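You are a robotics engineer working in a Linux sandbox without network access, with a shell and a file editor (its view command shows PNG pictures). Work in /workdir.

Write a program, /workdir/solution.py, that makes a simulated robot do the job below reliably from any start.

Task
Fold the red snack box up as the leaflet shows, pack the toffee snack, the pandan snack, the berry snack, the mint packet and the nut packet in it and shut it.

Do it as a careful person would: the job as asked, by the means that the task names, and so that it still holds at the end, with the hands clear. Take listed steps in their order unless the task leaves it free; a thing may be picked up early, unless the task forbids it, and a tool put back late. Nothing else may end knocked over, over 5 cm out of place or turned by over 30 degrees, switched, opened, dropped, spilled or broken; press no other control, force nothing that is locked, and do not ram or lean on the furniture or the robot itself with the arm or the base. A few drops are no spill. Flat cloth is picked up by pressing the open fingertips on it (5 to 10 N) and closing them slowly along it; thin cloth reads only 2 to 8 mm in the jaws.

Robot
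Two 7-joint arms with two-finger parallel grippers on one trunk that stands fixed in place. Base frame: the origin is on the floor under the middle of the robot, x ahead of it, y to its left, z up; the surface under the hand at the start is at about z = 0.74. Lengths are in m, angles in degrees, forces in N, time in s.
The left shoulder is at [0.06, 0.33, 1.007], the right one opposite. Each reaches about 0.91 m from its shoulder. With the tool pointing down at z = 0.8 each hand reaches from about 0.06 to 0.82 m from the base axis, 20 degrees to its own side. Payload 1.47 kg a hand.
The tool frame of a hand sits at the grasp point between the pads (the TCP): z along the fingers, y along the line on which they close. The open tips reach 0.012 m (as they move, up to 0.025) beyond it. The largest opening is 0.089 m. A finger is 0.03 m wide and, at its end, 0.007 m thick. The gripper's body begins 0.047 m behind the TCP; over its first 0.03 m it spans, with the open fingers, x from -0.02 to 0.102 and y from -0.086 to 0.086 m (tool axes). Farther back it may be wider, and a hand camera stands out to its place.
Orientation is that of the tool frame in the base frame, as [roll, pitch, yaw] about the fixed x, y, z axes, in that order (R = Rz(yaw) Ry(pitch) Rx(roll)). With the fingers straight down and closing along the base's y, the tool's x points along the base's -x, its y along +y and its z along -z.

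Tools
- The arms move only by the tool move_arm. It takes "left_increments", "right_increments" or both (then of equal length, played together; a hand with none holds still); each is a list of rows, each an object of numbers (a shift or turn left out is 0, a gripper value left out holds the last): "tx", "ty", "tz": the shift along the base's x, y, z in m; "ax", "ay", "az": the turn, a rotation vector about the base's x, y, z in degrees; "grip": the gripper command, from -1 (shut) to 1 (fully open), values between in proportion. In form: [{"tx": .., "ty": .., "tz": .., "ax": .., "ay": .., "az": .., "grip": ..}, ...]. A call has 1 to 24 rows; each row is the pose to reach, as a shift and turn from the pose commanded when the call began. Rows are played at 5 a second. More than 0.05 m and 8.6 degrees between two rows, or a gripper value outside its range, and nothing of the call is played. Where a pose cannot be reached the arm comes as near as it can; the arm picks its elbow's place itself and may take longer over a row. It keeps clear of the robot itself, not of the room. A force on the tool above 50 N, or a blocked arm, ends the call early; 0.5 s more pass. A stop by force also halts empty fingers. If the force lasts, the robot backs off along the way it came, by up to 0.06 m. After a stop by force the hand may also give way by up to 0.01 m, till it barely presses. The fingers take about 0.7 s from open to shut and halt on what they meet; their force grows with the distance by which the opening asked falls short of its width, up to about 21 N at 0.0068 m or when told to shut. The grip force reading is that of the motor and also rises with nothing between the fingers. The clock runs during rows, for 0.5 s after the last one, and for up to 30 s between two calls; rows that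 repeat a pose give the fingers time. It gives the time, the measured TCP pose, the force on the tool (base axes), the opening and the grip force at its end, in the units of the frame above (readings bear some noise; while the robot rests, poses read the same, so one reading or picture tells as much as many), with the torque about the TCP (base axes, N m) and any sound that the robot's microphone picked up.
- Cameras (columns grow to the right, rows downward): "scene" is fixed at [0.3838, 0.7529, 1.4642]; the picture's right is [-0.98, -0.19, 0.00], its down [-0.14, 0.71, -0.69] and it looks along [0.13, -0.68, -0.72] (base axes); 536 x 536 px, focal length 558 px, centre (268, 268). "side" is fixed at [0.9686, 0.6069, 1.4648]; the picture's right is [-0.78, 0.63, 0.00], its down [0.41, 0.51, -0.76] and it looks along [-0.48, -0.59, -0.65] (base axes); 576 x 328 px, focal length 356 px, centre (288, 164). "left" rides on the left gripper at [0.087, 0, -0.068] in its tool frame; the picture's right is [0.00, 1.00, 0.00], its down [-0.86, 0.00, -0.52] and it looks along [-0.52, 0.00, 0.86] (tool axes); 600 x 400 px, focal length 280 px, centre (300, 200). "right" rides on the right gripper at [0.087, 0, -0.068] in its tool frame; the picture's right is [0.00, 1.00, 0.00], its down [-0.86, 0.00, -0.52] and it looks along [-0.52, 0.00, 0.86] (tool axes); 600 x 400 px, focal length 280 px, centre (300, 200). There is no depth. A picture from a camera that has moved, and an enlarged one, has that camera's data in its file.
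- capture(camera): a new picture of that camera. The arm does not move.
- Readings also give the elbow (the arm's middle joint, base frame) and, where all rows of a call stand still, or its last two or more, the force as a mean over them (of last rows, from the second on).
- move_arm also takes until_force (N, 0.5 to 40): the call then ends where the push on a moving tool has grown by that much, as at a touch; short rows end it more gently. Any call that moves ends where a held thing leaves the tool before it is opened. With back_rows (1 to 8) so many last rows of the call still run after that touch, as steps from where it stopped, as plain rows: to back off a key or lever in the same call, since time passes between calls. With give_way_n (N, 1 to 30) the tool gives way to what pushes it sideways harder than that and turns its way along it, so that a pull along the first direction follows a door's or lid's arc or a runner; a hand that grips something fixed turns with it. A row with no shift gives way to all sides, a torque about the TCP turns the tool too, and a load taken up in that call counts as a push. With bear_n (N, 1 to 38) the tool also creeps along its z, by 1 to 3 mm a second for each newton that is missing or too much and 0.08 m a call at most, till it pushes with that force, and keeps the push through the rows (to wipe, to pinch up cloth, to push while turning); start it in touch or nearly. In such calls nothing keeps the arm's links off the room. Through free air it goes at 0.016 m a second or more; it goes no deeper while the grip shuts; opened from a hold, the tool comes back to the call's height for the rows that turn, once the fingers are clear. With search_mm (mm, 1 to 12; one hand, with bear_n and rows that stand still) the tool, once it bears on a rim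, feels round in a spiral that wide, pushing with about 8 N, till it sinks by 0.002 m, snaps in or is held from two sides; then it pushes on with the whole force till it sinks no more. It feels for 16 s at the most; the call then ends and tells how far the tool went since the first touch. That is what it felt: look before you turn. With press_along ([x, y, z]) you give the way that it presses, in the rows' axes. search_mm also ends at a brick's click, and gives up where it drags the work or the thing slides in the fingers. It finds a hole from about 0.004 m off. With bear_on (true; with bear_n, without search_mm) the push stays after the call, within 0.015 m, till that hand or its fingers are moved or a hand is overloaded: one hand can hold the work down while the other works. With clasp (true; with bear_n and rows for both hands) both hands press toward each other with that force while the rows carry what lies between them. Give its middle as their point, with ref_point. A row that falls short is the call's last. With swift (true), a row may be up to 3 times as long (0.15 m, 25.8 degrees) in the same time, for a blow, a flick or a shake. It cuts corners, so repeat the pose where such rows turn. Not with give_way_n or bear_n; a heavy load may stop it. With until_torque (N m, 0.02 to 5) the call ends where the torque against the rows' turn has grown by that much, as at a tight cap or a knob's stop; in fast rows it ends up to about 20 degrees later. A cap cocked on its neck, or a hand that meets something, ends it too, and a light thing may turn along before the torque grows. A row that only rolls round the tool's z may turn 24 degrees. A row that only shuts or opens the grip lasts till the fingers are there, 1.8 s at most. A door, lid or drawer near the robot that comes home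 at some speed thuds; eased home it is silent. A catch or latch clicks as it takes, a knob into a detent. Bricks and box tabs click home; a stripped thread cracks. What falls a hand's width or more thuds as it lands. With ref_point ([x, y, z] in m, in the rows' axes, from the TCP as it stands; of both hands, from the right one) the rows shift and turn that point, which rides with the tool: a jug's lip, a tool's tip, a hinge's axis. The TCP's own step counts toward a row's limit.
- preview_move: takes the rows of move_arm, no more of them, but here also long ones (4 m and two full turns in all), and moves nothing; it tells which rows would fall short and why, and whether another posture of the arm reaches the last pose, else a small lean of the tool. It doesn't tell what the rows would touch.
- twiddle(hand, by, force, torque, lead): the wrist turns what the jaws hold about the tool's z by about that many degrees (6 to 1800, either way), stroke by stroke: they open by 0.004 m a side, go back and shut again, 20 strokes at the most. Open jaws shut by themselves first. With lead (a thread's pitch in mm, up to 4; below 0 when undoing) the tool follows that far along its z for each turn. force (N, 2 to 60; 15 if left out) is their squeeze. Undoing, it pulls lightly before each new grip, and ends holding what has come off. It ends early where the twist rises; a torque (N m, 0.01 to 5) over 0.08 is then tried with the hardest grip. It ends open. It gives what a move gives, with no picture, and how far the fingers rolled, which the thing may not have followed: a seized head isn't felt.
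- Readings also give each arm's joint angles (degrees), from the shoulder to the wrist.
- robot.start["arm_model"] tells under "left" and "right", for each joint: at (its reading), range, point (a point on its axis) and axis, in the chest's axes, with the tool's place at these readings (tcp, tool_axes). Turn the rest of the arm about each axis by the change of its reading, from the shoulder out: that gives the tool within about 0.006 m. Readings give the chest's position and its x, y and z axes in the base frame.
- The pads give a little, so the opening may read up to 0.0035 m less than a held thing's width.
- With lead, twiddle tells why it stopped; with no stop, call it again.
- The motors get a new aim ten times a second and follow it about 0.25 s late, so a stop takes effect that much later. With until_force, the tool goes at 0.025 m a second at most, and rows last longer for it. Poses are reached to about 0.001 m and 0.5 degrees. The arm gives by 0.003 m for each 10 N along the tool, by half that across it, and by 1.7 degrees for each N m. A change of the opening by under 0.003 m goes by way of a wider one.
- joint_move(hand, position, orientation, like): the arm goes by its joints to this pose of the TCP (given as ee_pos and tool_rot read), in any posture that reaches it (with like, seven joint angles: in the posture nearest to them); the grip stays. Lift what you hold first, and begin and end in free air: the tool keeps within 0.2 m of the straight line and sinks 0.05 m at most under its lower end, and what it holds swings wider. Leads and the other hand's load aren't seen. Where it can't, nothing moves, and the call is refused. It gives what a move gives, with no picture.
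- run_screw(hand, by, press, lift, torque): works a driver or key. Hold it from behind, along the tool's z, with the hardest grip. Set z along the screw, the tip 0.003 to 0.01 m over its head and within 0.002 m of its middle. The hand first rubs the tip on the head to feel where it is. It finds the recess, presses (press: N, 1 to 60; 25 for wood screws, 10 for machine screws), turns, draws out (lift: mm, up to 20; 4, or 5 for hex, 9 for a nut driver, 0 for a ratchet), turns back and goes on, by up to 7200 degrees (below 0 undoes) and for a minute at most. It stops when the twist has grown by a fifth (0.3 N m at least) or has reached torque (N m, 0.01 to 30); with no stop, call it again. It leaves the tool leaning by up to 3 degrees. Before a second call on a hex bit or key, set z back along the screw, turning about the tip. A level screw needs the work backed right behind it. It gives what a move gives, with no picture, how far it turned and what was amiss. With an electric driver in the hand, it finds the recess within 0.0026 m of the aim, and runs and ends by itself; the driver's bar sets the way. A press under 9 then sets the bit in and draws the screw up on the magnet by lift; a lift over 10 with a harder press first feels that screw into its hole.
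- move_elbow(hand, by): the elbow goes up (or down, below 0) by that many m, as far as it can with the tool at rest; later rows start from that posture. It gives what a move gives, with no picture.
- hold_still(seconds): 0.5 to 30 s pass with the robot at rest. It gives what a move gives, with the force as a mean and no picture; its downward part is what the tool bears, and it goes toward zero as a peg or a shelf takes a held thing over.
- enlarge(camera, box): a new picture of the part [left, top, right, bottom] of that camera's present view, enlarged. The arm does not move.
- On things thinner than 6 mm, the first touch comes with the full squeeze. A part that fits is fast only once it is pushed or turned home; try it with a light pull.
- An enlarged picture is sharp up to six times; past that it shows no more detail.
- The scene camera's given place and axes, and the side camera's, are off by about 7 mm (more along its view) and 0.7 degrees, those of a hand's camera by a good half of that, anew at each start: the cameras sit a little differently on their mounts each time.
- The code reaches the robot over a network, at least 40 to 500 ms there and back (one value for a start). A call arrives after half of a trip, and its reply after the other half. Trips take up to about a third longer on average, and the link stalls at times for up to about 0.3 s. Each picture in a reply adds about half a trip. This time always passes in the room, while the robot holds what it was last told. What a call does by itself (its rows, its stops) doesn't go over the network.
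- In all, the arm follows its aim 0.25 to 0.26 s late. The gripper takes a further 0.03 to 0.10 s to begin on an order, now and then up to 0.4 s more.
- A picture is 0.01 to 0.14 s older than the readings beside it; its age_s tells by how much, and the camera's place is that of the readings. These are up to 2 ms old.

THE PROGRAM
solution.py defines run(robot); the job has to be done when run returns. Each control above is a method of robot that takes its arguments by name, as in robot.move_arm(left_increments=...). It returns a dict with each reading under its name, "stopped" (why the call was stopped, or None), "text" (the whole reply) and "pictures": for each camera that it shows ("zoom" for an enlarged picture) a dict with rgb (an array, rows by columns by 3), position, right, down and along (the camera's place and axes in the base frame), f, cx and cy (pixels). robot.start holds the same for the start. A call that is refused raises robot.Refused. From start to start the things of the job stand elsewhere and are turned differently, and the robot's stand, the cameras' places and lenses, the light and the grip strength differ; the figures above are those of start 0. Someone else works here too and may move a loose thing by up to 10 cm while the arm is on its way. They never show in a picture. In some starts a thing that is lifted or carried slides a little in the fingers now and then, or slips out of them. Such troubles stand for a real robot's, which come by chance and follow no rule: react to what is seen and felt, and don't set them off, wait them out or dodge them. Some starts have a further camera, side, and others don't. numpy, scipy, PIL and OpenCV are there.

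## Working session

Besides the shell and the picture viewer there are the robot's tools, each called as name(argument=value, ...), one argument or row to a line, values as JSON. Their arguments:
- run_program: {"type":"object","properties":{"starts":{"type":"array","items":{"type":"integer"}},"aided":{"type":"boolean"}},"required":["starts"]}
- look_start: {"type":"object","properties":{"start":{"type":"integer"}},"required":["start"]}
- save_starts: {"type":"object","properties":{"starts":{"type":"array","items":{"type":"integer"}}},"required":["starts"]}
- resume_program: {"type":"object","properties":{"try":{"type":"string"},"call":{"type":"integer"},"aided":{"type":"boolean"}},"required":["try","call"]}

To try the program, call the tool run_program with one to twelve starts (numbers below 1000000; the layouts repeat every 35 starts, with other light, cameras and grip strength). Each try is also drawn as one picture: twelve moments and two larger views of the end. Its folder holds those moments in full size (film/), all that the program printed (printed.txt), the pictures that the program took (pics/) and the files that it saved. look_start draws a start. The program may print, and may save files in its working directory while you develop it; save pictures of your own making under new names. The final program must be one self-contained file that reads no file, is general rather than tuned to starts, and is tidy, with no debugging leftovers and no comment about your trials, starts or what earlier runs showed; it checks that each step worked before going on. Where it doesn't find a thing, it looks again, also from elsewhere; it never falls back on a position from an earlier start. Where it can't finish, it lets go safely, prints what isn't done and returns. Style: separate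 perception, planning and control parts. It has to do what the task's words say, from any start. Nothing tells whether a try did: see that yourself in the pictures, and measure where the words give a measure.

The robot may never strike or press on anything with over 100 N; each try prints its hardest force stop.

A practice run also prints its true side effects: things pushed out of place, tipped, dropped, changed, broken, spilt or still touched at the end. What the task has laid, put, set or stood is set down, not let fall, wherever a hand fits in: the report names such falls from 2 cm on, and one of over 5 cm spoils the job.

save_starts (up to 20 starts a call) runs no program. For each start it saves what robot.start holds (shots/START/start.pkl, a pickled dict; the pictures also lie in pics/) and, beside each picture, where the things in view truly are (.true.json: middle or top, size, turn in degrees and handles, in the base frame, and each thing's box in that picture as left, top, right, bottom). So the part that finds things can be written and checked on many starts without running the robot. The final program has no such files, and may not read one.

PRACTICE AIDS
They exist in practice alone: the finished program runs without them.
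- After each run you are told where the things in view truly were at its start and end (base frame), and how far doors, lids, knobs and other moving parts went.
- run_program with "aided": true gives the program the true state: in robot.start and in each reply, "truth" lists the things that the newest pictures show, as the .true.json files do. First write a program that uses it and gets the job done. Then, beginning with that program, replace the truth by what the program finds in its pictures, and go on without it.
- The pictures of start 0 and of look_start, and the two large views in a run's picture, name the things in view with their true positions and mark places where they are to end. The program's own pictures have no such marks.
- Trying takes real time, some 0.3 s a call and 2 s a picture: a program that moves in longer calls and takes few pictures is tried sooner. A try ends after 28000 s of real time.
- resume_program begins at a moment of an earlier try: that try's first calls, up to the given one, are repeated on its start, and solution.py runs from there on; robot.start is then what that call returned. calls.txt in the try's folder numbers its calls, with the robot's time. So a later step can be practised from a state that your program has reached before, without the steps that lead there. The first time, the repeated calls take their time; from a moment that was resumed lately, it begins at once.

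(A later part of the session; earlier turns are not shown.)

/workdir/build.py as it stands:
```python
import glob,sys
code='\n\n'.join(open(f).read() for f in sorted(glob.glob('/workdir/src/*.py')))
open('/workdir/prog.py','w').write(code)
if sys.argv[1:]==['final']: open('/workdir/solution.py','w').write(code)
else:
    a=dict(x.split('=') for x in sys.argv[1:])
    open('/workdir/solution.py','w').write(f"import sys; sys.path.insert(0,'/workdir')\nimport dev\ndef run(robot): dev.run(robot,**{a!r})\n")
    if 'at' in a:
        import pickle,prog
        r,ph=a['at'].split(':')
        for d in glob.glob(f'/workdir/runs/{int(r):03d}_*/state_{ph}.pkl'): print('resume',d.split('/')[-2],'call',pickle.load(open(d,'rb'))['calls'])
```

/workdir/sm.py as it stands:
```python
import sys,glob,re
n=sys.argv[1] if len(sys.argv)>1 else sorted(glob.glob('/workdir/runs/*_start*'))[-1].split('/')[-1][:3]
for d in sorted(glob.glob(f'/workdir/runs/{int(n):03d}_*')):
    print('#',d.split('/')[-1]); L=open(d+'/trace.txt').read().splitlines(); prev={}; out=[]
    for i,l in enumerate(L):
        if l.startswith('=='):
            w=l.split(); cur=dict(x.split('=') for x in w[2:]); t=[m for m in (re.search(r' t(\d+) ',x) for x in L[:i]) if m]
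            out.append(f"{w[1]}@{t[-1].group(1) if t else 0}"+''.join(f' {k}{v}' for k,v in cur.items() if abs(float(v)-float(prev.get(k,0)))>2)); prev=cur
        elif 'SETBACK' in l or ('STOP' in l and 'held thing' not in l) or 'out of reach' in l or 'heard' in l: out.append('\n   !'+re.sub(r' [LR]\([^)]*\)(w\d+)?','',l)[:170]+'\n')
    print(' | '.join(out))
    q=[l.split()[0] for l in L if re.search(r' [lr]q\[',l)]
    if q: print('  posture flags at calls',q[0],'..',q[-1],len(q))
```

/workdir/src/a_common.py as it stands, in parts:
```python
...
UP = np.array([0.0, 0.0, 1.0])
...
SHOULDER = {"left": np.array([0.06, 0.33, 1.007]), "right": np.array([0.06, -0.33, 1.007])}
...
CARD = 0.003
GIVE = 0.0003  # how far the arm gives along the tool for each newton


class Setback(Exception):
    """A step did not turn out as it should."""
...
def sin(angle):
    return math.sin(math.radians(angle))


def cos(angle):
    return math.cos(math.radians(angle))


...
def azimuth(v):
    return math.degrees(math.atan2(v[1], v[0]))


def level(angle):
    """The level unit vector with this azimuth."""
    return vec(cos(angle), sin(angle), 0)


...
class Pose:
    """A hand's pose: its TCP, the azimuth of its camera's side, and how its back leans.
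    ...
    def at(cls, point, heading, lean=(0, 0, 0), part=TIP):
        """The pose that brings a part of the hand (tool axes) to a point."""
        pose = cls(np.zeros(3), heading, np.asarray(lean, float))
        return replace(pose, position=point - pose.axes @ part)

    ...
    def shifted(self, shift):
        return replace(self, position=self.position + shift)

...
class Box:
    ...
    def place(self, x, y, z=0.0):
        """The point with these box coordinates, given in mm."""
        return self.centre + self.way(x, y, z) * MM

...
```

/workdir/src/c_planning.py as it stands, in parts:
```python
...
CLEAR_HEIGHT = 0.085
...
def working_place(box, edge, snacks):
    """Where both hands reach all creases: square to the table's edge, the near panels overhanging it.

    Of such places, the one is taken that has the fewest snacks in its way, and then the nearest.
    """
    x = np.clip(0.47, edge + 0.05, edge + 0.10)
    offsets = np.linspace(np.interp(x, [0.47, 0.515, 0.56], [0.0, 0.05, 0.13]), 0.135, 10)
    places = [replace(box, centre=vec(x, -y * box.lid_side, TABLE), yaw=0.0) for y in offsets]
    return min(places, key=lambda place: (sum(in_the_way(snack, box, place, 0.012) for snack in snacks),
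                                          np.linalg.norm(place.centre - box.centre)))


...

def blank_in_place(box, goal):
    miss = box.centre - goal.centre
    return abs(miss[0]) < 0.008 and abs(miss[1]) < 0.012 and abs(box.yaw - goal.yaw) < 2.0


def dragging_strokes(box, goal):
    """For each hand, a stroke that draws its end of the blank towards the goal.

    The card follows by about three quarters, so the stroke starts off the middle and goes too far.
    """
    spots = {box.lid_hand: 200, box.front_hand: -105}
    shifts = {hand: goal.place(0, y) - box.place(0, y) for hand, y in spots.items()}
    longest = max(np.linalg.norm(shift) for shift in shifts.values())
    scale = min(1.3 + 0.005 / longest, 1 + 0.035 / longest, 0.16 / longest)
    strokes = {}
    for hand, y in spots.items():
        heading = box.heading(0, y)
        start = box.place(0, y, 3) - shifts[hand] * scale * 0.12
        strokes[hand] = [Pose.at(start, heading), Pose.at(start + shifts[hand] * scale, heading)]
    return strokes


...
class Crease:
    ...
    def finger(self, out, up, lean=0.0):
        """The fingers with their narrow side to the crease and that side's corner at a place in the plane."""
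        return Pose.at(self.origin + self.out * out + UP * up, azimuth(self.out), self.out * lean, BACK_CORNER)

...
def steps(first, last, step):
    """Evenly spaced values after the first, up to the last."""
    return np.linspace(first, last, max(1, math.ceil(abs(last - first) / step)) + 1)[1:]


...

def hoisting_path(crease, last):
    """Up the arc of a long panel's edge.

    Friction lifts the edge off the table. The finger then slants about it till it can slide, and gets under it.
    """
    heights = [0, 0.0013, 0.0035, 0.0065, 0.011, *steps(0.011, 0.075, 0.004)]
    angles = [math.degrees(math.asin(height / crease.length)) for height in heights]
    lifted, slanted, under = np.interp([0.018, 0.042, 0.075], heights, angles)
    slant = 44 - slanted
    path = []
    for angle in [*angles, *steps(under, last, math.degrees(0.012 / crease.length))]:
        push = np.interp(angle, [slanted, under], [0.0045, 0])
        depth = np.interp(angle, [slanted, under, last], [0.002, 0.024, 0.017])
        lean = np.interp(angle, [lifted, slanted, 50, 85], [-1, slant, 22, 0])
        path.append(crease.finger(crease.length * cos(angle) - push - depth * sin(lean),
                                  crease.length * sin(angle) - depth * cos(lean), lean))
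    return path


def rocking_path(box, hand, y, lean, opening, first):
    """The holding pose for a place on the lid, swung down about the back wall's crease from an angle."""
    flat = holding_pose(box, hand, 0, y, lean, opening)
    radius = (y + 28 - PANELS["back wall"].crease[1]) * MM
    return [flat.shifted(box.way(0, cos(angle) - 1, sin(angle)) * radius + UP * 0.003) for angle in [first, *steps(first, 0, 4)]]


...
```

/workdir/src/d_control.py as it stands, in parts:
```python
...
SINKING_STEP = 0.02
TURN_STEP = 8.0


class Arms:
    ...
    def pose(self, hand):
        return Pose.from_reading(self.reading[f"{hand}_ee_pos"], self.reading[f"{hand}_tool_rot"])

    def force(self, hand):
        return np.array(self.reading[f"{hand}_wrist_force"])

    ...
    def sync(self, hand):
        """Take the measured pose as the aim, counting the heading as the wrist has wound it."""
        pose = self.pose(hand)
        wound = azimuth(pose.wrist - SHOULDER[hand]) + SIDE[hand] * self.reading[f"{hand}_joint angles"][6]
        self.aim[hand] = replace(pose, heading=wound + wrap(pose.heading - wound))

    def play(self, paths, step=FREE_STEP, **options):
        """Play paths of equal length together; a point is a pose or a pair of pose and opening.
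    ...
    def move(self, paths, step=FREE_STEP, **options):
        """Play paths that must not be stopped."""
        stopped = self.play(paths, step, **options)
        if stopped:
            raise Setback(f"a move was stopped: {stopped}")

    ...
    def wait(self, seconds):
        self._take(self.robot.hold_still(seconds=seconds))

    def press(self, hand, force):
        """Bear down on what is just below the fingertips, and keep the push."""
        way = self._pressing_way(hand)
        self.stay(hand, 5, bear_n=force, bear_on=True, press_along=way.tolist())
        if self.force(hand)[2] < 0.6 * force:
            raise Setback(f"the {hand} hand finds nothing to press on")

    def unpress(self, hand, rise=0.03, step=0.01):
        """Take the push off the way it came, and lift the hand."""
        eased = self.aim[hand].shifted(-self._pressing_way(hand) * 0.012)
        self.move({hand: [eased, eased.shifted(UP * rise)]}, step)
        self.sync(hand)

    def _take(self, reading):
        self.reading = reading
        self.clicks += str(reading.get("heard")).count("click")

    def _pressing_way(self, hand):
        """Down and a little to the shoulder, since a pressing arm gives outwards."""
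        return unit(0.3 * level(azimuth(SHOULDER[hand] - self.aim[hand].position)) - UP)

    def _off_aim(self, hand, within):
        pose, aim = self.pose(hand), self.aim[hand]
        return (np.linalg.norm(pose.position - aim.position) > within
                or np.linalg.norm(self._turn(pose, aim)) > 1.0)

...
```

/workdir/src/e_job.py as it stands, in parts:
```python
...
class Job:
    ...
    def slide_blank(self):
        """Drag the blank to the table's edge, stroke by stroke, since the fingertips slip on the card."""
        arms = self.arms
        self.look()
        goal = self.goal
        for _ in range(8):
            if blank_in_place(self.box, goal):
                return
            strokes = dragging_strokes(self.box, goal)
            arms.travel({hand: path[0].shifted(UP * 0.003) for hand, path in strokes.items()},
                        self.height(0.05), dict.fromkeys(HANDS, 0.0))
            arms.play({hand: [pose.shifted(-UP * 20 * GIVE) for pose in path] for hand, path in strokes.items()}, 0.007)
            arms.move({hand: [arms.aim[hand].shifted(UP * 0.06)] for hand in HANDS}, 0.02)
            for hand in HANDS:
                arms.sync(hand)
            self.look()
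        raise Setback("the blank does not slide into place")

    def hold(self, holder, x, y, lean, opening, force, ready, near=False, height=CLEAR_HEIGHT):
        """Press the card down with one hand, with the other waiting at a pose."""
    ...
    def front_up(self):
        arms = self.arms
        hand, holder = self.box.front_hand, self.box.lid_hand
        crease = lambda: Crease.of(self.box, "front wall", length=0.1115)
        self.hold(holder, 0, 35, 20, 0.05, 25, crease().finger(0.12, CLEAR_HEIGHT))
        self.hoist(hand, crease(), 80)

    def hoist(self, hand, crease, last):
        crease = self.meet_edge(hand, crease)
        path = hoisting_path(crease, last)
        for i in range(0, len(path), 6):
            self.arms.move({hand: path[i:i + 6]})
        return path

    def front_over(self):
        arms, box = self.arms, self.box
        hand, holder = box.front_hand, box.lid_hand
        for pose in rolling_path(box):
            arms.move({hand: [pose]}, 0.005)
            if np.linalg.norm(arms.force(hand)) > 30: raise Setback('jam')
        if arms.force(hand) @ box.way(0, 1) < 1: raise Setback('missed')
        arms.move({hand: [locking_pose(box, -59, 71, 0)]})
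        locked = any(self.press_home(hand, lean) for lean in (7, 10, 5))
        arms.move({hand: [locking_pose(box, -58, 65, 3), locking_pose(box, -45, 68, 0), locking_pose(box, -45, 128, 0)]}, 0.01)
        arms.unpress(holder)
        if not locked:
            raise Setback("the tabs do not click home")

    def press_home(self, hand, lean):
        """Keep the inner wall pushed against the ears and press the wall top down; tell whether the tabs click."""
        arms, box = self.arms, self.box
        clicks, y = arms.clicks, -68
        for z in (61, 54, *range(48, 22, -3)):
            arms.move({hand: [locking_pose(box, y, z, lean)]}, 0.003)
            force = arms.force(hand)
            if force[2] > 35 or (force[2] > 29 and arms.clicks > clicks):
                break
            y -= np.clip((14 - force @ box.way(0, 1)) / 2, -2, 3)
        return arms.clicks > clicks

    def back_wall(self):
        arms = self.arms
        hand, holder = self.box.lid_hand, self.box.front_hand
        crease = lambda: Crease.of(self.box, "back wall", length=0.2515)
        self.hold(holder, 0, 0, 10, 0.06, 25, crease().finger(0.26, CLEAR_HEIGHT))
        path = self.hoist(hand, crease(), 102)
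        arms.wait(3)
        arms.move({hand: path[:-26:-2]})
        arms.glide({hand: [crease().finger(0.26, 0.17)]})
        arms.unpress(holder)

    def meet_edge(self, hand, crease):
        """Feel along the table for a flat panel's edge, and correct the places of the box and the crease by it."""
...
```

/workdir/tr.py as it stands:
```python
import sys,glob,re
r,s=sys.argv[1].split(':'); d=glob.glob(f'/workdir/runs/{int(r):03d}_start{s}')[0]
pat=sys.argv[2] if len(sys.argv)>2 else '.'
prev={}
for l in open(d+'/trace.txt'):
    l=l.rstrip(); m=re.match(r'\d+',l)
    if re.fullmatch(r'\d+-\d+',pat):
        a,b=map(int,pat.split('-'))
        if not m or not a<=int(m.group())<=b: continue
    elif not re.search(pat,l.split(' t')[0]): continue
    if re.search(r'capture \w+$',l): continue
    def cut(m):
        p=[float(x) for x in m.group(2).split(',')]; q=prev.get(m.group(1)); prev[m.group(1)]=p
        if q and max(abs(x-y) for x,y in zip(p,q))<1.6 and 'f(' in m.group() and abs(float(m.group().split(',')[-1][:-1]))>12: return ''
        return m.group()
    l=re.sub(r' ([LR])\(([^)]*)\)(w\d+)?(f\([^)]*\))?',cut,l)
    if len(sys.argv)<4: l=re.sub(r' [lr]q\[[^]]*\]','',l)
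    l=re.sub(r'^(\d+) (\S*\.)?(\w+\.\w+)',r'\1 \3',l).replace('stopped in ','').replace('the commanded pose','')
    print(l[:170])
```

```bash
cd /workdir
python - <<'EOF'
p='src/c_planning.py'; s=open(p).read()
a=s.index('def hoisting_path'); b=s.index('def rocking_path')
s=s[:a]+'''def hoisting_path(crease, angles, depth, push):
    """Along the arc of a long panel's edge, with the fingertip some depth below it and pushed against it."""
    return [crease.finger(crease.length * cos(angle) - np.interp(angle, [45, 65], [push, 0]),
                          crease.length * sin(angle) - depth, -1) for angle in angles]


def arc_angles(crease, first, last):
    """Angles for rows along an edge's arc, in small steps while the edge is near the table."""
    angles = [first]
    while angles[-1] < last:
        height = crease.length * math.radians(angles[-1])
        angles.append(min(last, angles[-1] + math.degrees(min(0.0013 + 0.35 * height, 0.011) / crease.length)))
    return angles


'''+s[b:]
a=s.index('def blank_in_place'); b=s.index('def dragging_strokes')
s=s[:a]+'''def blank_in_place(box, goal, edge):
    """Whether the blank is near its goal, with its base on the table and its near side and wing beyond the edge."""
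    miss = np.abs(box.centre - goal.centre)
    return (miss[0] < 0.015 and miss[1] < 0.015 and abs(box.yaw) < 3.0
            and all(0.047 < box.place(0, y)[0] - edge < 0.106 for y in (0, 225)))


'''+s[b:]
s=s.replace("x = np.clip(0.47, edge + 0.05, edge + 0.10)","x = np.clip(0.47, edge + 0.055, edge + 0.095)")
s=s.replace("np.interp(x, [0.47, 0.515, 0.56], [0.0, 0.05, 0.13])","np.interp(x, [0.475, 0.52, 0.565], [0.0, 0.05, 0.13])")
s=s.replace('''        strokes[hand] = [Pose.at(start, heading), Pose.at(start + shifts[hand] * scale, heading)]
''','''        depth = UP * np.interp(np.linalg.norm(shifts[hand]), [0, longest], [0.002, 0.008])
        points = start + UP * 0.003, start - depth, start - depth + shifts[hand] * scale
        strokes[hand] = [Pose.at(point, heading) for point in points]
''').replace("so the stroke starts off the middle and goes too far.\n","so the stroke starts off the middle and goes too far.\n    A hand that has little way to go presses lightly, to let the card turn under it.\n")
open(p,'w').write(s)

p='src/d_control.py'; s=open(p).read()
a=s.index('    def press(self'); b=s.index('    def _take')
s=s[:a]+'''    def press(self, hand, force):
        """Bear down on what lies just below the fingertips, by way of the arm's give."""
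        # A pressing arm gives outwards, so the way leads a little towards the shoulder.
        way = 0.3 * level(azimuth(SHOULDER[hand] - self.aim[hand].position)) - UP
        depth = 0.5 * force / STIFFNESS
        self.move({hand: [self.aim[hand].shifted(way * (depth + 0.003))]}, 0.004)
        borne = self.force(hand)[2]
        if borne < 0.2 * force:
            raise Setback(f"the {hand} hand finds nothing to press on")
        self.move({hand: [self.aim[hand].shifted(way * depth * min(2.0, force / borne - 1))]}, 0.004)

    def unpress(self, hand, rise=0.03):
        """Take the push off and lift the hand."""
        self.move({hand: [self.pose(hand), self.pose(hand).shifted(UP * rise)]}, 0.01)
        self.sync(hand)

'''+s[b:]
a=s.index('    def _pressing_way'); b=s.index('    def _off_aim')
s=s[:a]+s[b:]
s=s.replace("TURN_STEP = 8.0\n","TURN_STEP = 8.0\nSTIFFNESS = 1600.0  # of an arm, in N/m\n")
open(p,'w').write(s)
p='src/a_common.py'; s=open(p).read()
s=s.replace("GIVE = 0.0003  # how far the arm gives along the tool for each newton\n","")
open(p,'w').write(s)

p='src/e_job.py'; s=open(p).read()
s=s.replace("blank_in_place(self.box, goal)","blank_in_place(self.box, goal, self.edge)")
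s=s.replace("path[0].shifted(UP * 0.003) for hand, path in strokes.items()}","path[0] for hand, path in strokes.items()}")
s=s.replace("arms.play({hand: [pose.shifted(-UP * 20 * GIVE) for pose in path] for hand, path in strokes.items()}, 0.007)","arms.play({hand: path[1:] for hand, path in strokes.items()}, 0.007)")
s=s.replace("self.hold(holder, 0, 35, 20, 0.05, 25, crease().finger(0.12, CLEAR_HEIGHT))","self.hold(holder, 0, 35, 20, 0.0, 30, crease().finger(0.12, CLEAR_HEIGHT))")
a=s.index('    def hoist(self'); b=s.index('    def front_over')
s=s[:a]+'''    def hoist(self, hand, crease, last):
        """Raise a long panel: by friction till it stands off the table by itself, then with a deeper hold."""
        arms = self.arms
        crease = self.meet_edge(hand, crease)
        path = hoisting_path(crease, arc_angles(crease, 0, 45), 0.002, 0.0045)
        for i in range(0, len(path), 6):
            arms.move({hand: path[i:i + 6]})
        arms.wait(1.5)
        first = math.degrees(0.019 / crease.length)
        path = hoisting_path(crease, arc_angles(crease, first, last), 0.016, 0.0025)
        arms.move({hand: [*hoisting_path(crease, steps(45, 33, 3), 0.002, 0.002),
                          crease.finger(crease.length + 0.01, crease.length * sin(30)),
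                          crease.finger(crease.length + 0.01, 0.01)]}, 0.02)
        arms.move({hand: [path[0].shifted(crease.out * 0.008), path[0]]}, 0.004)
        for i in range(0, len(path), 6):
            arms.move({hand: path[i:i + 6]})
        return path

'''+s[b:]
s=s.replace("            if np.linalg.norm(arms.force(hand)) > 30: raise Setback('jam')\n","")
s=s.replace("locked = any(self.press_home(hand, lean) for lean in (7, 10, 5))","locked = any(self.press_home(hand, *manner) for manner in ((7, 14, ()), (10, 19, (56, 60, 64, 68)), (10, 23, (56, 60, 64, 68))))")
s=s.replace("def press_home(self, hand, lean):","def press_home(self, hand, lean, push, rising):").replace("for z in (61, 54, *range(48, 22, -3)):","for z in (*rising, 61, 54, *range(48, 22, -3)):").replace("(14 - force @ box.way(0, 1)) / 2, -2, 3)","(push - force @ box.way(0, 1)) / 2, -2, 4)")
s=s.replace("        arms.move({hand: path[:-26:-2]})\n","        arms.move({hand: path[:-26:-2]})\n")
open(p,'w').write(s)
EOF
python build.py; grep -n "def back_wall" -A12 src/e_job.py
```

```text
238:    def back_wall(self):
239-        arms = self.arms
240-        hand, holder = self.box.lid_hand, self.box.front_hand
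241-        crease = lambda: Crease.of(self.box, "back wall", length=0.2515)
242-        self.hold(holder, 0, 0, 10, 0.06, 25, crease().finger(0.26, CLEAR_HEIGHT))
243-        path = self.hoist(hand, crease(), 102)
244-        arms.wait(3)
245-        arms.move({hand: path[:-26:-2]})
246-        arms.glide({hand: [crease().finger(0.26, 0.17)]})
247-        arms.unpress(holder)
248-
249-    def meet_edge(self, hand, crease):
250-        """Feel along the table for a flat panel's edge, and correct the places of the box and the crease by it."""
```

run_program(
  starts=[3,0,1,33,4],
  aided=true,
)

```text
start 3: the program ran to its end; ended at 659 s after 310 calls; force stops 0; side effects: none; picture: runs/056_start3/film.png
truly, at the start (base frame, m): red snack box middle [0.57, -0.011, 0.741], turned 8.0 degrees; toffee snack middle [0.435, -0.213, 0.749], turned -6.0 degrees; red snack box inside top [0.57, -0.009, 0.743], turned 8.0 degrees; pandan snack middle [0.514, -0.358, 0.749], turned -91.0 degrees; berry snack middle [0.667, -0.256, 0.749], turned 157.0 degrees; mint packet middle [0.499, 0.465, 0.749], turned 154.0 degrees; nut packet middle [0.58, 0.44, 0.75], turned 95.0 degrees; red snack box left front ear middle [0.469, -0.134, 0.741], turned to -0.0 degrees (shut 90.0, open 0.0); red snack box left lid wing middle [0.432, 0.186, 0.741], turned to 0.0 degrees (shut 90.0, open 0.0); red snack box left back ear middle [0.437, 0.079, 0.741], turned to 0.0 degrees (shut 90.0, open 0.0); red snack box left side middle [0.453, -0.028, 0.741], turned to 0.0 degrees (shut 90.0, open 0.0); red snack box wall top middle [0.59, -0.147, 0.741], turned to -0.0 degrees (shut 90.0, open 0.0); red snack box inner wall middle [0.595, -0.176, 0.741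], turned to -0.0 degrees (shut 90.0, open 0.0); red snack box front wall middle [0.586, -0.118, 0.741], turned to -0.0 degrees (shut 90.0, open 0.0); red snack box lid middle [0.539, 0.198, 0.741], turned to 0.0 degrees (shut 90.0, open 0.0); red snack box back wall middle [0.554, 0.097, 0.741], turned to -0.0 degrees (shut 90.0, open 0.0)
truly, at the end (base frame, m): red snack box middle [0.48, -0.011, 0.741], turned 2.0 degrees; toffee snack middle [0.51, -0.005, 0.752], turned 92.0 degrees; red snack box inside top [0.48, -0.009, 0.743], turned 2.0 degrees; pandan snack middle [0.447, -0.011, 0.752], turned 92.0 degrees; berry snack middle [0.512, -0.008, 0.77], turned -88.0 degrees; mint packet middle [0.449, -0.041, 0.77], turned 2.0 degrees; nut packet middle [0.447, 0.042, 0.764], turned 7.0 degrees; red snack box lid flap middle [0.47, 0.267, 0.788], turned to 101.1 degrees (shut 90.0, open 0.0); red snack box left lid wing middle [0.387, 0.196, 0.775], turned to 93.7 degrees (shut 90.0, open 0.0); red snack box lid middle [0.473, 0.199, 0.755], turned to 9.7 degrees (shut 90.0, open 0.0); red snack box right lid wing middle [0.557, 0.202, 0.775], turned to 96.3 degrees (shut 90.0, open 0.0); red snack box left front ear middle [0.42, -0.091, 0.769], turned to 89.6 degrees (shut 90.0, open 0.0); red snack box wall top middle [0.482, -0.089, 0.795], turned to 80.0 degrees (shut 90.0, open 0.0); red snack box front wall middle [0.482, -0.092, 0.768], turned to 89.5 degrees (shut 90.0, open 0.0); red snack box back wall middle [0.476, 0.098, 0.742], turned to 0.1 degrees (shut 90.0, open 0.0); red snack box left back ear middle [0.414, 0.069, 0.769], turned to 83.4 degrees (shut 90.0, open 0.0)
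truly, parts that move: red snack box left front ear turns from 90 (shut) to 0 (open) degrees: -0 at the start, -43.9 to 141.7 on the way, 89.6 at the end; red snack box left lid wing turns from 90 (shut) to 0 (open) degrees: 0 at the start, 0 to 160.5 on the way, 93.7 at the end; red snack box left back ear turns from 90 (shut) to 0 (open) degrees: 0 at the start, -43.9 to 148.9 on the way, 83.4 at the end; red snack box left side turns from 90 (shut) to 0 (open) degrees: 0 at the start, 0 to 150.8 on the way, 88.7 at the end; red snack box wall top turns from 90 (shut) to 0 (open) degrees: -0 at the start, -0 to 81.8 on the way, 80 at the end; red snack box inner wall turns from 90 (shut) to 0 (open) degrees: -0 at the start, -0 to 122.9 on the way, 99.1 at the end; red snack box front wall turns from 90 (shut) to 0 (open) degrees: -0 at the start, -0 to 92.8 on the way, 89.5 at the end; red snack box lid turns from 90 (shut) to 0 (open) degrees: 0 at the start, -0.1 to 10.5 on the way, 9.7 at the end
SETBACK in shut back wall down

start 0: the program ran to its end; ended at 74 s after 34 calls; force stops 1, the hardest at 50 N; side effects: snack box is still touched; snack box right side is still touched; picture: runs/056_start0/film.png
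truly, at the start (base frame, m): red snack box middle [0.535, 0.119, 0.741], turned -176.0 degrees; toffee snack middle [0.687, -0.411, 0.749], turned 133.0 degrees; red snack box inside top [0.535, 0.117, 0.743], turned -176.0 degrees; pandan snack middle [0.433, -0.387, 0.749], turned -42.0 degrees; berry snack middle [0.43, -0.238, 0.749], turned 86.0 degrees; mint packet middle [0.369, 0.374, 0.749], turned 16.0 degrees; nut packet middle [0.721, 0.301, 0.75], turned 128.0 degrees; red snack box lid flap middle [0.556, -0.19, 0.741], turned to 0.0 degrees (shut 90.0, open 0.0); red snack box right lid wing middle [0.442, -0.103, 0.741], turned to 0.0 degrees (shut 90.0, open 0.0); red snack box lid middle [0.549, -0.092, 0.741], turned to 0.0 degrees (shut 90.0, open 0.0); red snack box right front ear middle [0.41, 0.218, 0.741], turned to -0.0 degrees (shut 90.0, open 0.0); red snack box right side middle [0.417, 0.111, 0.741], turned to 0.0 degrees (shut 90.0, open 0.0); red snack box front wall middle [0.528, 0.227, 0.741], turned to -0.0 degrees (shut 90.0, open 0.0); red snack box wall top middle [0.526, 0.256, 0.741], turned to -0.0 degrees (shut 90.0, open 0.0); red snack box inner wall middle [0.524, 0.286, 0.741], turned to -0.0 degrees (shut 90.0, open 0.0); red snack box left lid wing middle [0.657, -0.088, 0.741], turned to 0.0 degrees (shut 90.0, open 0.0)
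truly, at the end (base frame, m): red snack box middle [0.423, 0.09, 0.741], turned -179.0 degrees; toffee snack middle [0.687, -0.411, 0.749], turned 133.0 degrees; red snack box inside top [0.423, 0.088, 0.743], turned -179.0 degrees; pandan snack middle [0.433, -0.387, 0.749], turned -42.0 degrees; berry snack middle [0.52, -0.339, 0.749], turned -90.0 degrees; mint packet middle [0.369, 0.374, 0.749], turned 16.0 degrees; nut packet middle [0.721, 0.301, 0.75], turned 128.0 degrees; red snack box right side middle [0.349, 0.088, 0.761], turned to 133.5 degrees (shut 90.0, open 0.0); red snack box left side middle [0.541, 0.093, 0.742], turned to 0.1 degrees (shut 90.0, open 0.0); red snack box back wall middle [0.425, -0.018, 0.741], turned to 0.0 degrees (shut 90.0, open 0.0); red snack box right back ear middle [0.352, -0.019, 0.761], turned to -0.5 degrees (shut 90.0, open 0.0); red snack box right front ear middle [0.347, 0.196, 0.761], turned to -0.6 degrees (shut 90.0, open 0.0); red snack box front wall middle [0.42, 0.198, 0.742], turned to 0.2 degrees (shut 90.0, open 0.0); red snack box left back ear middle [0.543, -0.015, 0.742], turned to 0.1 degrees (shut 90.0, open 0.0); red snack box left front ear middle [0.538, 0.2, 0.742], turned to 0.2 degrees (shut 90.0, open 0.0); red snack box wall top middle [0.419, 0.228, 0.742], turned to 0.2 degrees (shut 90.0, open 0.0)
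truly, parts that move: red snack box lid flap turns from 90 (shut) to 0 (open) degrees: 0 at the start, 0 to 0.4 on the way, 0.4 at the end; red snack box right lid wing turns from 90 (shut) to 0 (open) degrees: 0 at the start, 0 to 0.3 on the way, 0.3 at the end; red snack box lid turns from 90 (shut) to 0 (open) degrees: 0 at the start, 0 to 0.1 on the way, 0.1 at the end; red snack box right front ear turns from 90 (shut) to 0 (open) degrees: -0 at the start, -0.6 to 0.1 on the way, -0.6 at the end; red snack box right side turns from 90 (shut) to 0 (open) degrees: 0 at the start, 0 to 134.5 on the way, 133.5 at the end; red snack box front wall turns from 90 (shut) to 0 (open) degrees: -0 at the start, -0 to 0.2 on the way, 0.2 at the end; red snack box wall top turns from 90 (shut) to 0 (open) degrees: -0 at the start, -0 to 0.3 on the way, 0.2 at the end; red snack box inner wall turns from 90 (shut) to 0 (open) degrees: -0 at the start, -0 to -0 on the way, -0 at the end
SETBACK in near_side a move was stopped: stopped in row 13 (left hand): the force on the tool passed its limit at 50 N (the readings are from after the stop); the commanded pose is now the measured one

start 1: the program ran to its end; ended at 584 s after 295 calls; force stops 0; side effects: none; picture: runs/056_start1/film.png
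truly, at the start (base frame, m): red snack box middle [0.465, 0.045, 0.741], turned -4.0 degrees; toffee snack middle [0.53, -0.344, 0.749], turned 90.0 degrees; red snack box inside top [0.465, 0.046, 0.743], turned -4.0 degrees; pandan snack middle [0.411, -0.317, 0.749], turned 142.0 degrees; berry snack middle [0.642, -0.246, 0.749], turned -45.0 degrees; mint packet middle [0.37, 0.378, 0.749], turned -159.0 degrees; nut packet middle [0.486, 0.535, 0.75], turned -150.0 degrees; red snack box inner wall middle [0.453, -0.123, 0.741], turned to -0.0 degrees (shut 90.0, open 0.0); red snack box wall top middle [0.455, -0.093, 0.741], turned to -0.0 degrees (shut 90.0, open 0.0); red snack box front wall middle [0.457, -0.063, 0.741], turned to -0.0 degrees (shut 90.0, open 0.0); red snack box left front ear middle [0.34, -0.054, 0.741], turned to -0.0 degrees (shut 90.0, open 0.0); red snack box right front ear middle [0.575, -0.071, 0.741], turned to -0.0 degrees (shut 90.0, open 0.0); red snack box left back ear middle [0.355, 0.16, 0.741], turned to 0.0 degrees (shut 90.0, open 0.0); red snack box back wall middle [0.473, 0.152, 0.741], turned to -0.0 degrees (shut 90.0, open 0.0); red snack box left lid wing middle [0.374, 0.266, 0.741], turned to 0.0 degrees (shut 90.0, open 0.0); red snack box lid middle [0.481, 0.255, 0.741], turned to 0.0 degrees (shut 90.0, open 0.0)
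truly, at the end (base frame, m): red snack box middle [0.425, -0.007, 0.741], turned 0.0 degrees; toffee snack middle [0.454, -0.006, 0.752], turned -90.0 degrees; red snack box inside top [0.425, -0.005, 0.743], turned 0.0 degrees; pandan snack middle [0.394, -0.005, 0.752], turned -90.0 degrees; berry snack middle [0.456, -0.006, 0.77], turned 89.0 degrees; mint packet middle [0.392, -0.035, 0.77], turned -180.0 degrees; nut packet middle [0.392, 0.026, 0.771], turned -180.0 degrees; red snack box lid flap middle [0.427, 0.267, 0.802], turned to 100.9 degrees (shut 90.0, open 0.0); red snack box left lid wing middle [0.341, 0.201, 0.784], turned to 93.7 degrees (shut 90.0, open 0.0); red snack box lid middle [0.426, 0.202, 0.763], turned to 10.7 degrees (shut 90.0, open 0.0); red snack box right lid wing middle [0.511, 0.2, 0.784], turned to 96.8 degrees (shut 90.0, open 0.0); red snack box wall top middle [0.424, -0.085, 0.795], turned to 80.2 degrees (shut 90.0, open 0.0); red snack box back wall middle [0.426, 0.102, 0.743], turned to 3.5 degrees (shut 90.0, open 0.0); red snack box front wall middle [0.424, -0.088, 0.768], turned to 89.5 degrees (shut 90.0, open 0.0); red snack box left front ear middle [0.361, -0.085, 0.769], turned to 89.6 degrees (shut 90.0, open 0.0); red snack box left back ear middle [0.362, 0.076, 0.769], turned to 82.7 degrees (shut 90.0, open 0.0)
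truly, parts that move: red snack box inner wall turns from 90 (shut) to 0 (open) degrees: -0 at the start, -0 to 122.8 on the way, 98.9 at the end; red snack box wall top turns from 90 (shut) to 0 (open) degrees: -0 at the start, -0 to 82.8 on the way, 80.2 at the end; red snack box front wall turns from 90 (shut) to 0 (open) degrees: -0 at the start, -0 to 92.9 on the way, 89.5 at the end; red snack box left front ear turns from 90 (shut) to 0 (open) degrees: -0 at the start, -55.5 to 138.5 on the way, 89.6 at the end; red snack box right front ear turns from 90 (shut) to 0 (open) degrees: -0 at the start, -36.8 to 135.3 on the way, 89.6 at the end; red snack box left back ear turns from 90 (shut) to 0 (open) degrees: 0 at the start, -55.5 to 146.1 on the way, 82.7 at the end; red snack box back wall turns from 90 (shut) to 0 (open) degrees: -0 at the start, -0.1 to 24.8 on the way, 3.5 at the end; red snack box left lid wing turns from 90 (shut) to 0 (open) degrees: 0 at the start, 0 to 160.8 on the way, 93.7 at the end
SETBACK in shut back wall down

start 33: the program ran to its end; ended at 672 s after 290 calls; force stops 0; side effects: none; picture: runs/056_start33/film.png
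truly, at the start (base frame, m): red snack box middle [0.58, -0.169, 0.741], turned -13.0 degrees; toffee snack middle [0.667, -0.507, 0.749], turned -101.0 degrees; red snack box inside top [0.58, -0.168, 0.743], turned -13.0 degrees; pandan snack middle [0.478, -0.459, 0.749], turned 90.0 degrees; berry snack middle [0.799, -0.366, 0.749], turned -14.0 degrees; mint packet middle [0.509, 0.35, 0.749], turned 66.0 degrees; nut packet middle [0.534, 0.443, 0.75], turned 85.0 degrees; red snack box left lid wing middle [0.525, 0.065, 0.741], turned to 0.0 degrees (shut 90.0, open 0.0); red snack box lid middle [0.629, 0.036, 0.741], turned to 0.0 degrees (shut 90.0, open 0.0); red snack box lid flap middle [0.652, 0.132, 0.741], turned to 0.0 degrees (shut 90.0, open 0.0); red snack box left back ear middle [0.49, -0.037, 0.741], turned to 0.0 degrees (shut 90.0, open 0.0); red snack box back wall middle [0.605, -0.064, 0.741], turned to -0.0 degrees (shut 90.0, open 0.0); red snack box left front ear middle [0.44, -0.246, 0.741], turned to -0.0 degrees (shut 90.0, open 0.0); red snack box inner wall middle [0.541, -0.332, 0.741], turned to -0.0 degrees (shut 90.0, open 0.0); red snack box wall top middle [0.548, -0.304, 0.741], turned to -0.0 degrees (shut 90.0, open 0.0); red snack box right lid wing middle [0.734, 0.015, 0.741], turned to 0.0 degrees (shut 90.0, open 0.0)
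truly, at the end (base frame, m): red snack box middle [0.493, -0.127, 0.741], turned 3.0 degrees; toffee snack middle [0.526, -0.123, 0.752], turned 93.0 degrees; red snack box inside top [0.492, -0.126, 0.743], turned 3.0 degrees; pandan snack middle [0.462, -0.127, 0.752], turned -87.0 degrees; berry snack middle [0.526, -0.125, 0.77], turned 93.0 degrees; mint packet middle [0.463, -0.156, 0.77], turned 3.0 degrees; nut packet middle [0.459, -0.099, 0.771], turned 3.0 degrees; red snack box left front ear middle [0.434, -0.209, 0.769], turned to 89.6 degrees (shut 90.0, open 0.0); red snack box wall top middle [0.497, -0.206, 0.795], turned to 81.3 degrees (shut 90.0, open 0.0); red snack box front wall middle [0.497, -0.209, 0.768], turned to 89.5 degrees (shut 90.0, open 0.0); red snack box inner wall middle [0.497, -0.202, 0.769], turned to 97.9 degrees (shut 90.0, open 0.0); red snack box lid flap middle [0.478, 0.131, 0.836], turned to 100.6 degrees (shut 90.0, open 0.0); red snack box right front ear middle [0.56, -0.202, 0.769], turned to 89.6 degrees (shut 90.0, open 0.0); red snack box left side middle [0.401, -0.132, 0.768], turned to 88.8 degrees (shut 90.0, open 0.0); red snack box left lid wing middle [0.396, 0.065, 0.805], turned to 93.7 degrees (shut 90.0, open 0.0); red snack box lid middle [0.481, 0.075, 0.785], turned to 12.5 degrees (shut 90.0, open 0.0)
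truly, parts that move: red snack box left lid wing turns from 90 (shut) to 0 (open) degrees: 0 at the start, 0 to 160.4 on the way, 93.7 at the end; red snack box lid turns from 90 (shut) to 0 (open) degrees: 0 at the start, -0.1 to 15.5 on the way, 12.5 at the end; red snack box lid flap turns from 90 (shut) to 0 (open) degrees: 0 at the start, 0 to 172 on the way, 100.6 at the end; red snack box left back ear turns from 90 (shut) to 0 (open) degrees: 0 at the start, -49.4 to 146.3 on the way, 83.3 at the end; red snack box back wall turns from 90 (shut) to 0 (open) degrees: -0 at the start, -0.1 to 47.9 on the way, 12.6 at the end; red snack box left front ear turns from 90 (shut) to 0 (open) degrees: -0 at the start, -49.5 to 139.2 on the way, 89.6 at the end; red snack box inner wall turns from 90 (shut) to 0 (open) degrees: -0 at the start, -0 to 123.9 on the way, 97.9 at the end; red snack box wall top turns from 90 (shut) to 0 (open) degrees: -0 at the start, -0 to 82.9 on the way, 81.3 at the end
SETBACK in shut back wall down

start 4: the program ran to its end; ended at 612 s after 300 calls; force stops 0; side effects: snack box roll is still touched; picture: runs/056_start4/film.png
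truly, at the start (base frame, m): red snack box middle [0.649, -0.008, 0.741], turned -5.0 degrees; toffee snack middle [0.54, -0.321, 0.749], turned 126.0 degrees; red snack box inside top [0.649, -0.006, 0.743], turned -5.0 degrees; pandan snack middle [0.686, -0.296, 0.749], turned -89.0 degrees; berry snack middle [0.774, -0.226, 0.749], turned -100.0 degrees; mint packet middle [0.783, 0.432, 0.749], turned 10.0 degrees; nut packet middle [0.644, 0.42, 0.75], turned 114.0 degrees; red snack box left back ear middle [0.54, 0.109, 0.741], turned to 0.0 degrees (shut 90.0, open 0.0); red snack box left lid wing middle [0.559, 0.215, 0.741], turned to 0.0 degrees (shut 90.0, open 0.0); red snack box left side middle [0.531, 0.002, 0.741], turned to 0.0 degrees (shut 90.0, open 0.0); red snack box back wall middle [0.658, 0.1, 0.741], turned to -0.0 degrees (shut 90.0, open 0.0); red snack box lid middle [0.666, 0.203, 0.741], turned to 0.0 degrees (shut 90.0, open 0.0); red snack box left front ear middle [0.523, -0.106, 0.741], turned to -0.0 degrees (shut 90.0, open 0.0); red snack box lid flap middle [0.674, 0.301, 0.741], turned to 0.0 degrees (shut 90.0, open 0.0); red snack box inner wall middle [0.636, -0.175, 0.741], turned to -0.0 degrees (shut 90.0, open 0.0); red snack box wall top middle [0.638, -0.146, 0.741], turned to -0.0 degrees (shut 90.0, open 0.0)
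truly, at the end (base frame, m): red snack box middle [0.529, -0.001, 0.741], turned 4.0 degrees; toffee snack middle [0.56, 0.003, 0.752], turned -86.0 degrees; red snack box inside top [0.529, 0.0, 0.743], turned 4.0 degrees; pandan snack middle [0.496, 0.0, 0.752], turned -86.0 degrees; berry snack middle [0.56, 0.003, 0.77], turned -86.0 degrees; mint packet middle [0.498, -0.031, 0.77], turned 4.0 degrees; nut packet middle [0.494, 0.026, 0.771], turned 4.0 degrees; red snack box wall top middle [0.534, -0.08, 0.795], turned to 80.4 degrees (shut 90.0, open 0.0); red snack box front wall middle [0.534, -0.083, 0.768], turned to 89.6 degrees (shut 90.0, open 0.0); red snack box inner wall middle [0.534, -0.076, 0.77], turned to 98.7 degrees (shut 90.0, open 0.0); red snack box left front ear middle [0.471, -0.084, 0.769], turned to 89.6 degrees (shut 90.0, open 0.0); red snack box right front ear middle [0.597, -0.076, 0.769], turned to 89.6 degrees (shut 90.0, open 0.0); red snack box lid middle [0.517, 0.183, 0.815], turned to 23.5 degrees (shut 90.0, open 0.0); red snack box left side middle [0.437, -0.007, 0.768], turned to 88.7 degrees (shut 90.0, open 0.0); red snack box lid flap middle [0.515, 0.223, 0.886], turned to 85.9 degrees (shut 90.0, open 0.0); red snack box right side middle [0.621, 0.005, 0.768], turned to 88.7 degrees (shut 90.0, open 0.0)
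truly, parts that move: red snack box left back ear turns from 90 (shut) to 0 (open) degrees: 0 at the start, -41.6 to 147.5 on the way, 82.9 at the end; red snack box left lid wing turns from 90 (shut) to 0 (open) degrees: 0 at the start, 0 to 160.2 on the way, 93.3 at the end; red snack box left side turns from 90 (shut) to 0 (open) degrees: 0 at the start, 0 to 150.3 on the way, 88.7 at the end; red snack box back wall turns from 90 (shut) to 0 (open) degrees: -0 at the start, -0.1 to 57.3 on the way, 21.6 at the end; red snack box lid turns from 90 (shut) to 0 (open) degrees: 0 at the start, -0.2 to 23.5 on the way, 23.5 at the end; red snack box left front ear turns from 90 (shut) to 0 (open) degrees: -0 at the start, -41.7 to 139.4 on the way, 89.6 at the end; red snack box lid flap turns from 90 (shut) to 0 (open) degrees: 0 at the start, 0 to 172 on the way, 85.9 at the end; red snack box inner wall turns from 90 (shut) to 0 (open) degrees: -0 at the start, -0 to 122.9 on the way, 98.7 at the end
SETBACK in shut the right hand finds nothing to press on
```

```bash
cd /workdir; python sm.py
```

```text
# 056_start0
clear@27 | slide_blank@45 | 
   !33 near_side.overfold t73f(-0.9,-1.0,2.7) rq[129,46,-66,128,48,31,-150] STOP stopped in row 13 (left hand): the force on the tool passed its limit at 50 N (t box[0.422, 0
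 | 
   !SETBACK a move was stopped: stopped in row 13 (left hand): the force on the tool passed its limit at 50 N (the readings are from after the stop); the commanded pose is no

  posture flags at calls 9 .. 33 17
# 056_start1
clear@22 | slide_blank@32 | near_side@68 lfe-27 lbe-27 ls88 | far_side@117 rfe-16 rbe-16 rs86 | front_ears@161 lfe79 rfe77 ls84 rs82 | back_ears@201 lbe83 rbe83 | front_up@231 I8 T8 F72 lfe85 rs78 | 
   !130 front_over.<genexpr>.press_home t260f(-0.5,-8.5,20.2)f(-5.0,13.1,21.8) heard=click, click *click I=99 T=81 ls=89 | heard: click, click
 | front_over@267 I99 T80 F90 lfe90 rfe90 ls89 rs89 | back_wall@326 B4 | lay_back@333 L7 | far_wing@379 rw97 | flap@420 L9 fl101 | near_wing@461 B3 lw94 L6 | stand_up@478 L11 | pack@583 | 
   !SETBACK back wall down

# 056_start3
clear@28 | slide_blank@49 | near_side@89 lfe-20 lbe-20 ls87 | far_side@143 rfe-11 rs84 rbe-11 | front_ears@186 lfe81 ls83 rfe80 rs80 | back_ears@228 lbe86 rbe82 | front_up@263 lfe86 T8 I7 F72 | 
   !138 front_over.<genexpr>.press_home t294f(-2.4,-2.2,26.5)f(-7.4,12.5,22.3) heard=click, click *click I=99 T=81 ls=89 | heard: click, click
 | front_over@301 lfe90 ls89 T80 I99 F90 rfe90 rs89 | back_wall@363 | lay_back@370 L6 | far_wing@418 rw96 | flap@464 L9 fl101 | near_wing@506 lw94 L5 | stand_up@524 L10 | pack@658 lbe83 | 
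   !SETBACK back wall down

  posture flags at calls 20 .. 275 32
# 056_start33
clear@0 | slide_blank@27 | near_side@69 lbe-23 lfe-23 ls88 | far_side@126 rfe-12 rs85 rbe-12 | front_ears@172 lfe80 rfe80 rs82 ls85 | back_ears@217 lbe84 ls82 rbe83 | front_up@255 I7 T7 F73 rfe86 | 
   !122 front_over.<genexpr>.press_home t287f(-1.1,-4.5,28.8)f(-7.3,14.7,23.3) rq[-114,-23,135,132,16,34,11] heard=click, click *click I=99 T=81 | heard: click, click
 | front_over@296 lfe90 I98 T82 F90 rfe90 rs89 ls89 | back_wall@362 B11 | lay_back@369 L9 | far_wing@418 rw97 | flap@467 L12 fl101 | near_wing@513 lw94 L6 | stand_up@532 L12 | pack@671 | 
   !SETBACK back wall down

  posture flags at calls 3 .. 215 101
# 056_start4
clear@26 | slide_blank@44 | near_side@82 lbe-18 ls86 lfe-18 | far_side@132 rfe-12 rs84 rbe-12 | front_ears@175 ls83 lfe79 rfe80 rs80 | back_ears@215 lbe84 rbe83 | front_up@246 lfe86 I7 T7 F74 | 
   !133 front_over.<genexpr>.press_home t275f(0.2,-6.1,27.9)f(-7.5,14.2,21.7) heard=click, click *click I=100 T=80 | heard: click, click
 | front_over@282 ls89 lfe90 I98 T81 F90 rfe90 rs89 | back_wall@341 B16 | lay_back@348 L14 | far_wing@389 rw98 | flap@432 fl101 | near_wing@472 lw93 | stand_up@490 B22 L24 fl86 | pack@605 | 
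   !SETBACK the right hand finds nothing to press on

  posture flags at calls 5 .. 299 31
```

```bash
cd /workdir && python tr.py 56:3 back_wall | cut -c1-120| sed -n '2,16p'; python tr.py 56:33 'back_wall|lay_back' | cut -c1-120| sed -n '2,26p';  python tr.py 56:0 26-34 q; python tr.py 56:4 'stand_up' | cut -c1-140;  python tr.py 56:4 294-300 | cut -c1-140; python tr.py 56:3 pack | tail -9 | cut -c1-160
```

```text
146 hold.press t312
151 hoist.meet_edge t317 L(1,356,0.3)f(-2.0,0.9,6.5) R(-4,15,4.1)w63f(-4.2,-2.2,27.2)
152 hoist.meet_edge t320 L(2,348,0.6)f(-0.7,4.9,6.1)
153 hoist.meet_edge t322 L(2,348,0.7)f(0.4,9.8,6.1)
154 back_wall.hoist t324 L(1,347,11.5)f(2.6,6.9,-0.2)
155 back_wall.hoist t326 L(0,337,67.0)f(0.5,6.4,1.8) fl=2 B=7
156 back_wall.hoist t328 L(1,310,126.0)f(-0.1,2.6,1.7) fl=4 B=13
157 back_wall.hoist t330 L(-1,270,176.8) I=99 B=0
158 hoist.wait t332
159 back_wall.hoist t335 L(2,359,8.5) fl=1
160 back_wall.hoist t337 L(-0,347,1.8)f(-0.2,2.9,0.1)
161 back_wall.hoist t339 L(1,337,55.2)f(-1.2,2.9,0.9) B=4
162 back_wall.hoist t341 L(-1,309,114.6)f(-0.2,1.0,1.6) fl=2 B=12
163 back_wall.hoist t343 L(0,268,166.1) B=16
164 back_wall.hoist t345 L(-1,217,205.3) B=0
130 hold.press t308
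134 hoist.meet_edge t313 L(-0,356,0.2)f(-4.0,-0.0,6.2) R(-3,15,4.8)w63f(-4.6,-0.5,29.8)
135 hoist.meet_edge t316 L(1,348,0.5)f(-0.4,5.8,5.6)
136 hoist.meet_edge t318 L(1,348,0.6)f(-2.7,7.6,7.3)
137 back_wall.hoist t320 L(1,347,9.7)f(1.0,4.5,0.0)
138 back_wall.hoist t322 L(-0,337,66.2)f(-0.6,6.2,0.6) B=7
139 back_wall.hoist t324 L(0,310,126.8)f(0.6,2.8,0.3) fl=3 B=14
140 back_wall.hoist t326 L(-1,271,175.0) B=0
141 hoist.wait t329
142 back_wall.hoist t332 L(1,359,9.6) fl=1
143 back_wall.hoist t334 L(-0,346,1.6)f(-1.1,1.8,-0.1)
144 back_wall.hoist t336 L(-0,337,53.7)f(0.4,3.8,1.1) box[0.484, -0.138, 0.741]-3/0 B=5
145 back_wall.hoist t339 L(0,311,113.4)f(0.2,2.5,-0.1) fl=3 B=13
146 back_wall.hoist t341 L(-1,269,164.8)f(-0.6,1.3,0.9) B=21
147 back_wall.hoist t344 L(-0,219,203.1) B=29
148 back_wall.hoist t346 L(1,157,227.3) B=38
149 back_wall.hoist t348 L(1,92,233.6) B=48 lbe=86 rbe=86
150 back_wall.hoist t350 L(-0,46,227.9) lbe=84 rbe=83 B=11
151 back_wall.wait t354
152 back_wall t357 L(0,277,155.8) fl=1
153 back_wall.glide t359 L(-2,358,167.5)
154 back_wall.unpress t360 R(-2,13,9.8)w60 STOP row 4 (right hand): the held thing left the tool; 
155 back_wall.unpress t362 R(-3,16,33.4)w60
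== back_wall lbe=84 B=11 lfe=90 I=98 T=82 F=90 rfe=90 rs=89 ls=89 rbe=83
156 travel.glide t364 R(-2,117,147.2)w50 L=16
26 hold.press t59 L(36,15,8.1)w61f(-0.8,1.0,9.5)
27 hold.press t61
30 scoop.glide t63 R(-175,1,21.0) rq[143,42,-72,133,51,40,-147]
31 scoop.glide t65 R(-174,1,-28.1) rq[133,44,-59,132,55,32,-149]
32 near_side.scoop t70 R(-117,0,33.9)f(-2.4,-0.6,-2.1) rq[131,40,-69,128,46,40,-150] rs=77
33 near_side.overfold t73 R(-77,-1,23.4)f(-0.9,-1.0,2.7) rq[129,46,-66,128,48,31,-150] STOP row 13 (left hand): the force on the tool passed its limit at 50 N (t box[0.42
229 travel.glide t481 R(-54,167,149.6)
230 travel.glide t485 R(0,130,124.7)
231 stand_up t490 R(-1,-30,109.9)
232 stand_up.wait t491
== stand_up lbe=83 lw=93 ls=89 B=22 L=24 lfe=90 fl=86 I=99 T=80 F=90 rfe=90 rs=89 rw=97 rbe=82
294 put.glide t600 L(-33,32,87.7)w50
295 pack.put capture left nut[0.495, 0.026, 0.771]4/0
296 travel.glide t605 L(-120,431,203.4)w50
298 regroup.glide t611 L(-0,304,9.2) R(-0,-91,55.7)
299 shut.press t612 R(-1,-92,50.7)f(0.6,-1.4,1.8)
297 pick.glide t637 L(115,448,32.4)w60
298 pack.pick t639 L(116,448,7.5)w60
299 pick.stay t640 L(116,448,4.7)w40
303 pack.put t649 L(-32,35,25.9)w40
304 put.stay t650 L(-32,35,27.1)w50 lbe=83
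305 put.glide t651 L(-33,36,87.2)w50
306 put.glide t652 L(-32,31,86.2)w50
307 pack.put capture left nut[0.447, 0.042, 0.764]7/25
== pack lfe=90 lw=94 lbe=83 ls=89 T=80 I=99 F=90 L=10 fl=101 rfe=90 rw=96 rs=89 rbe=82
```

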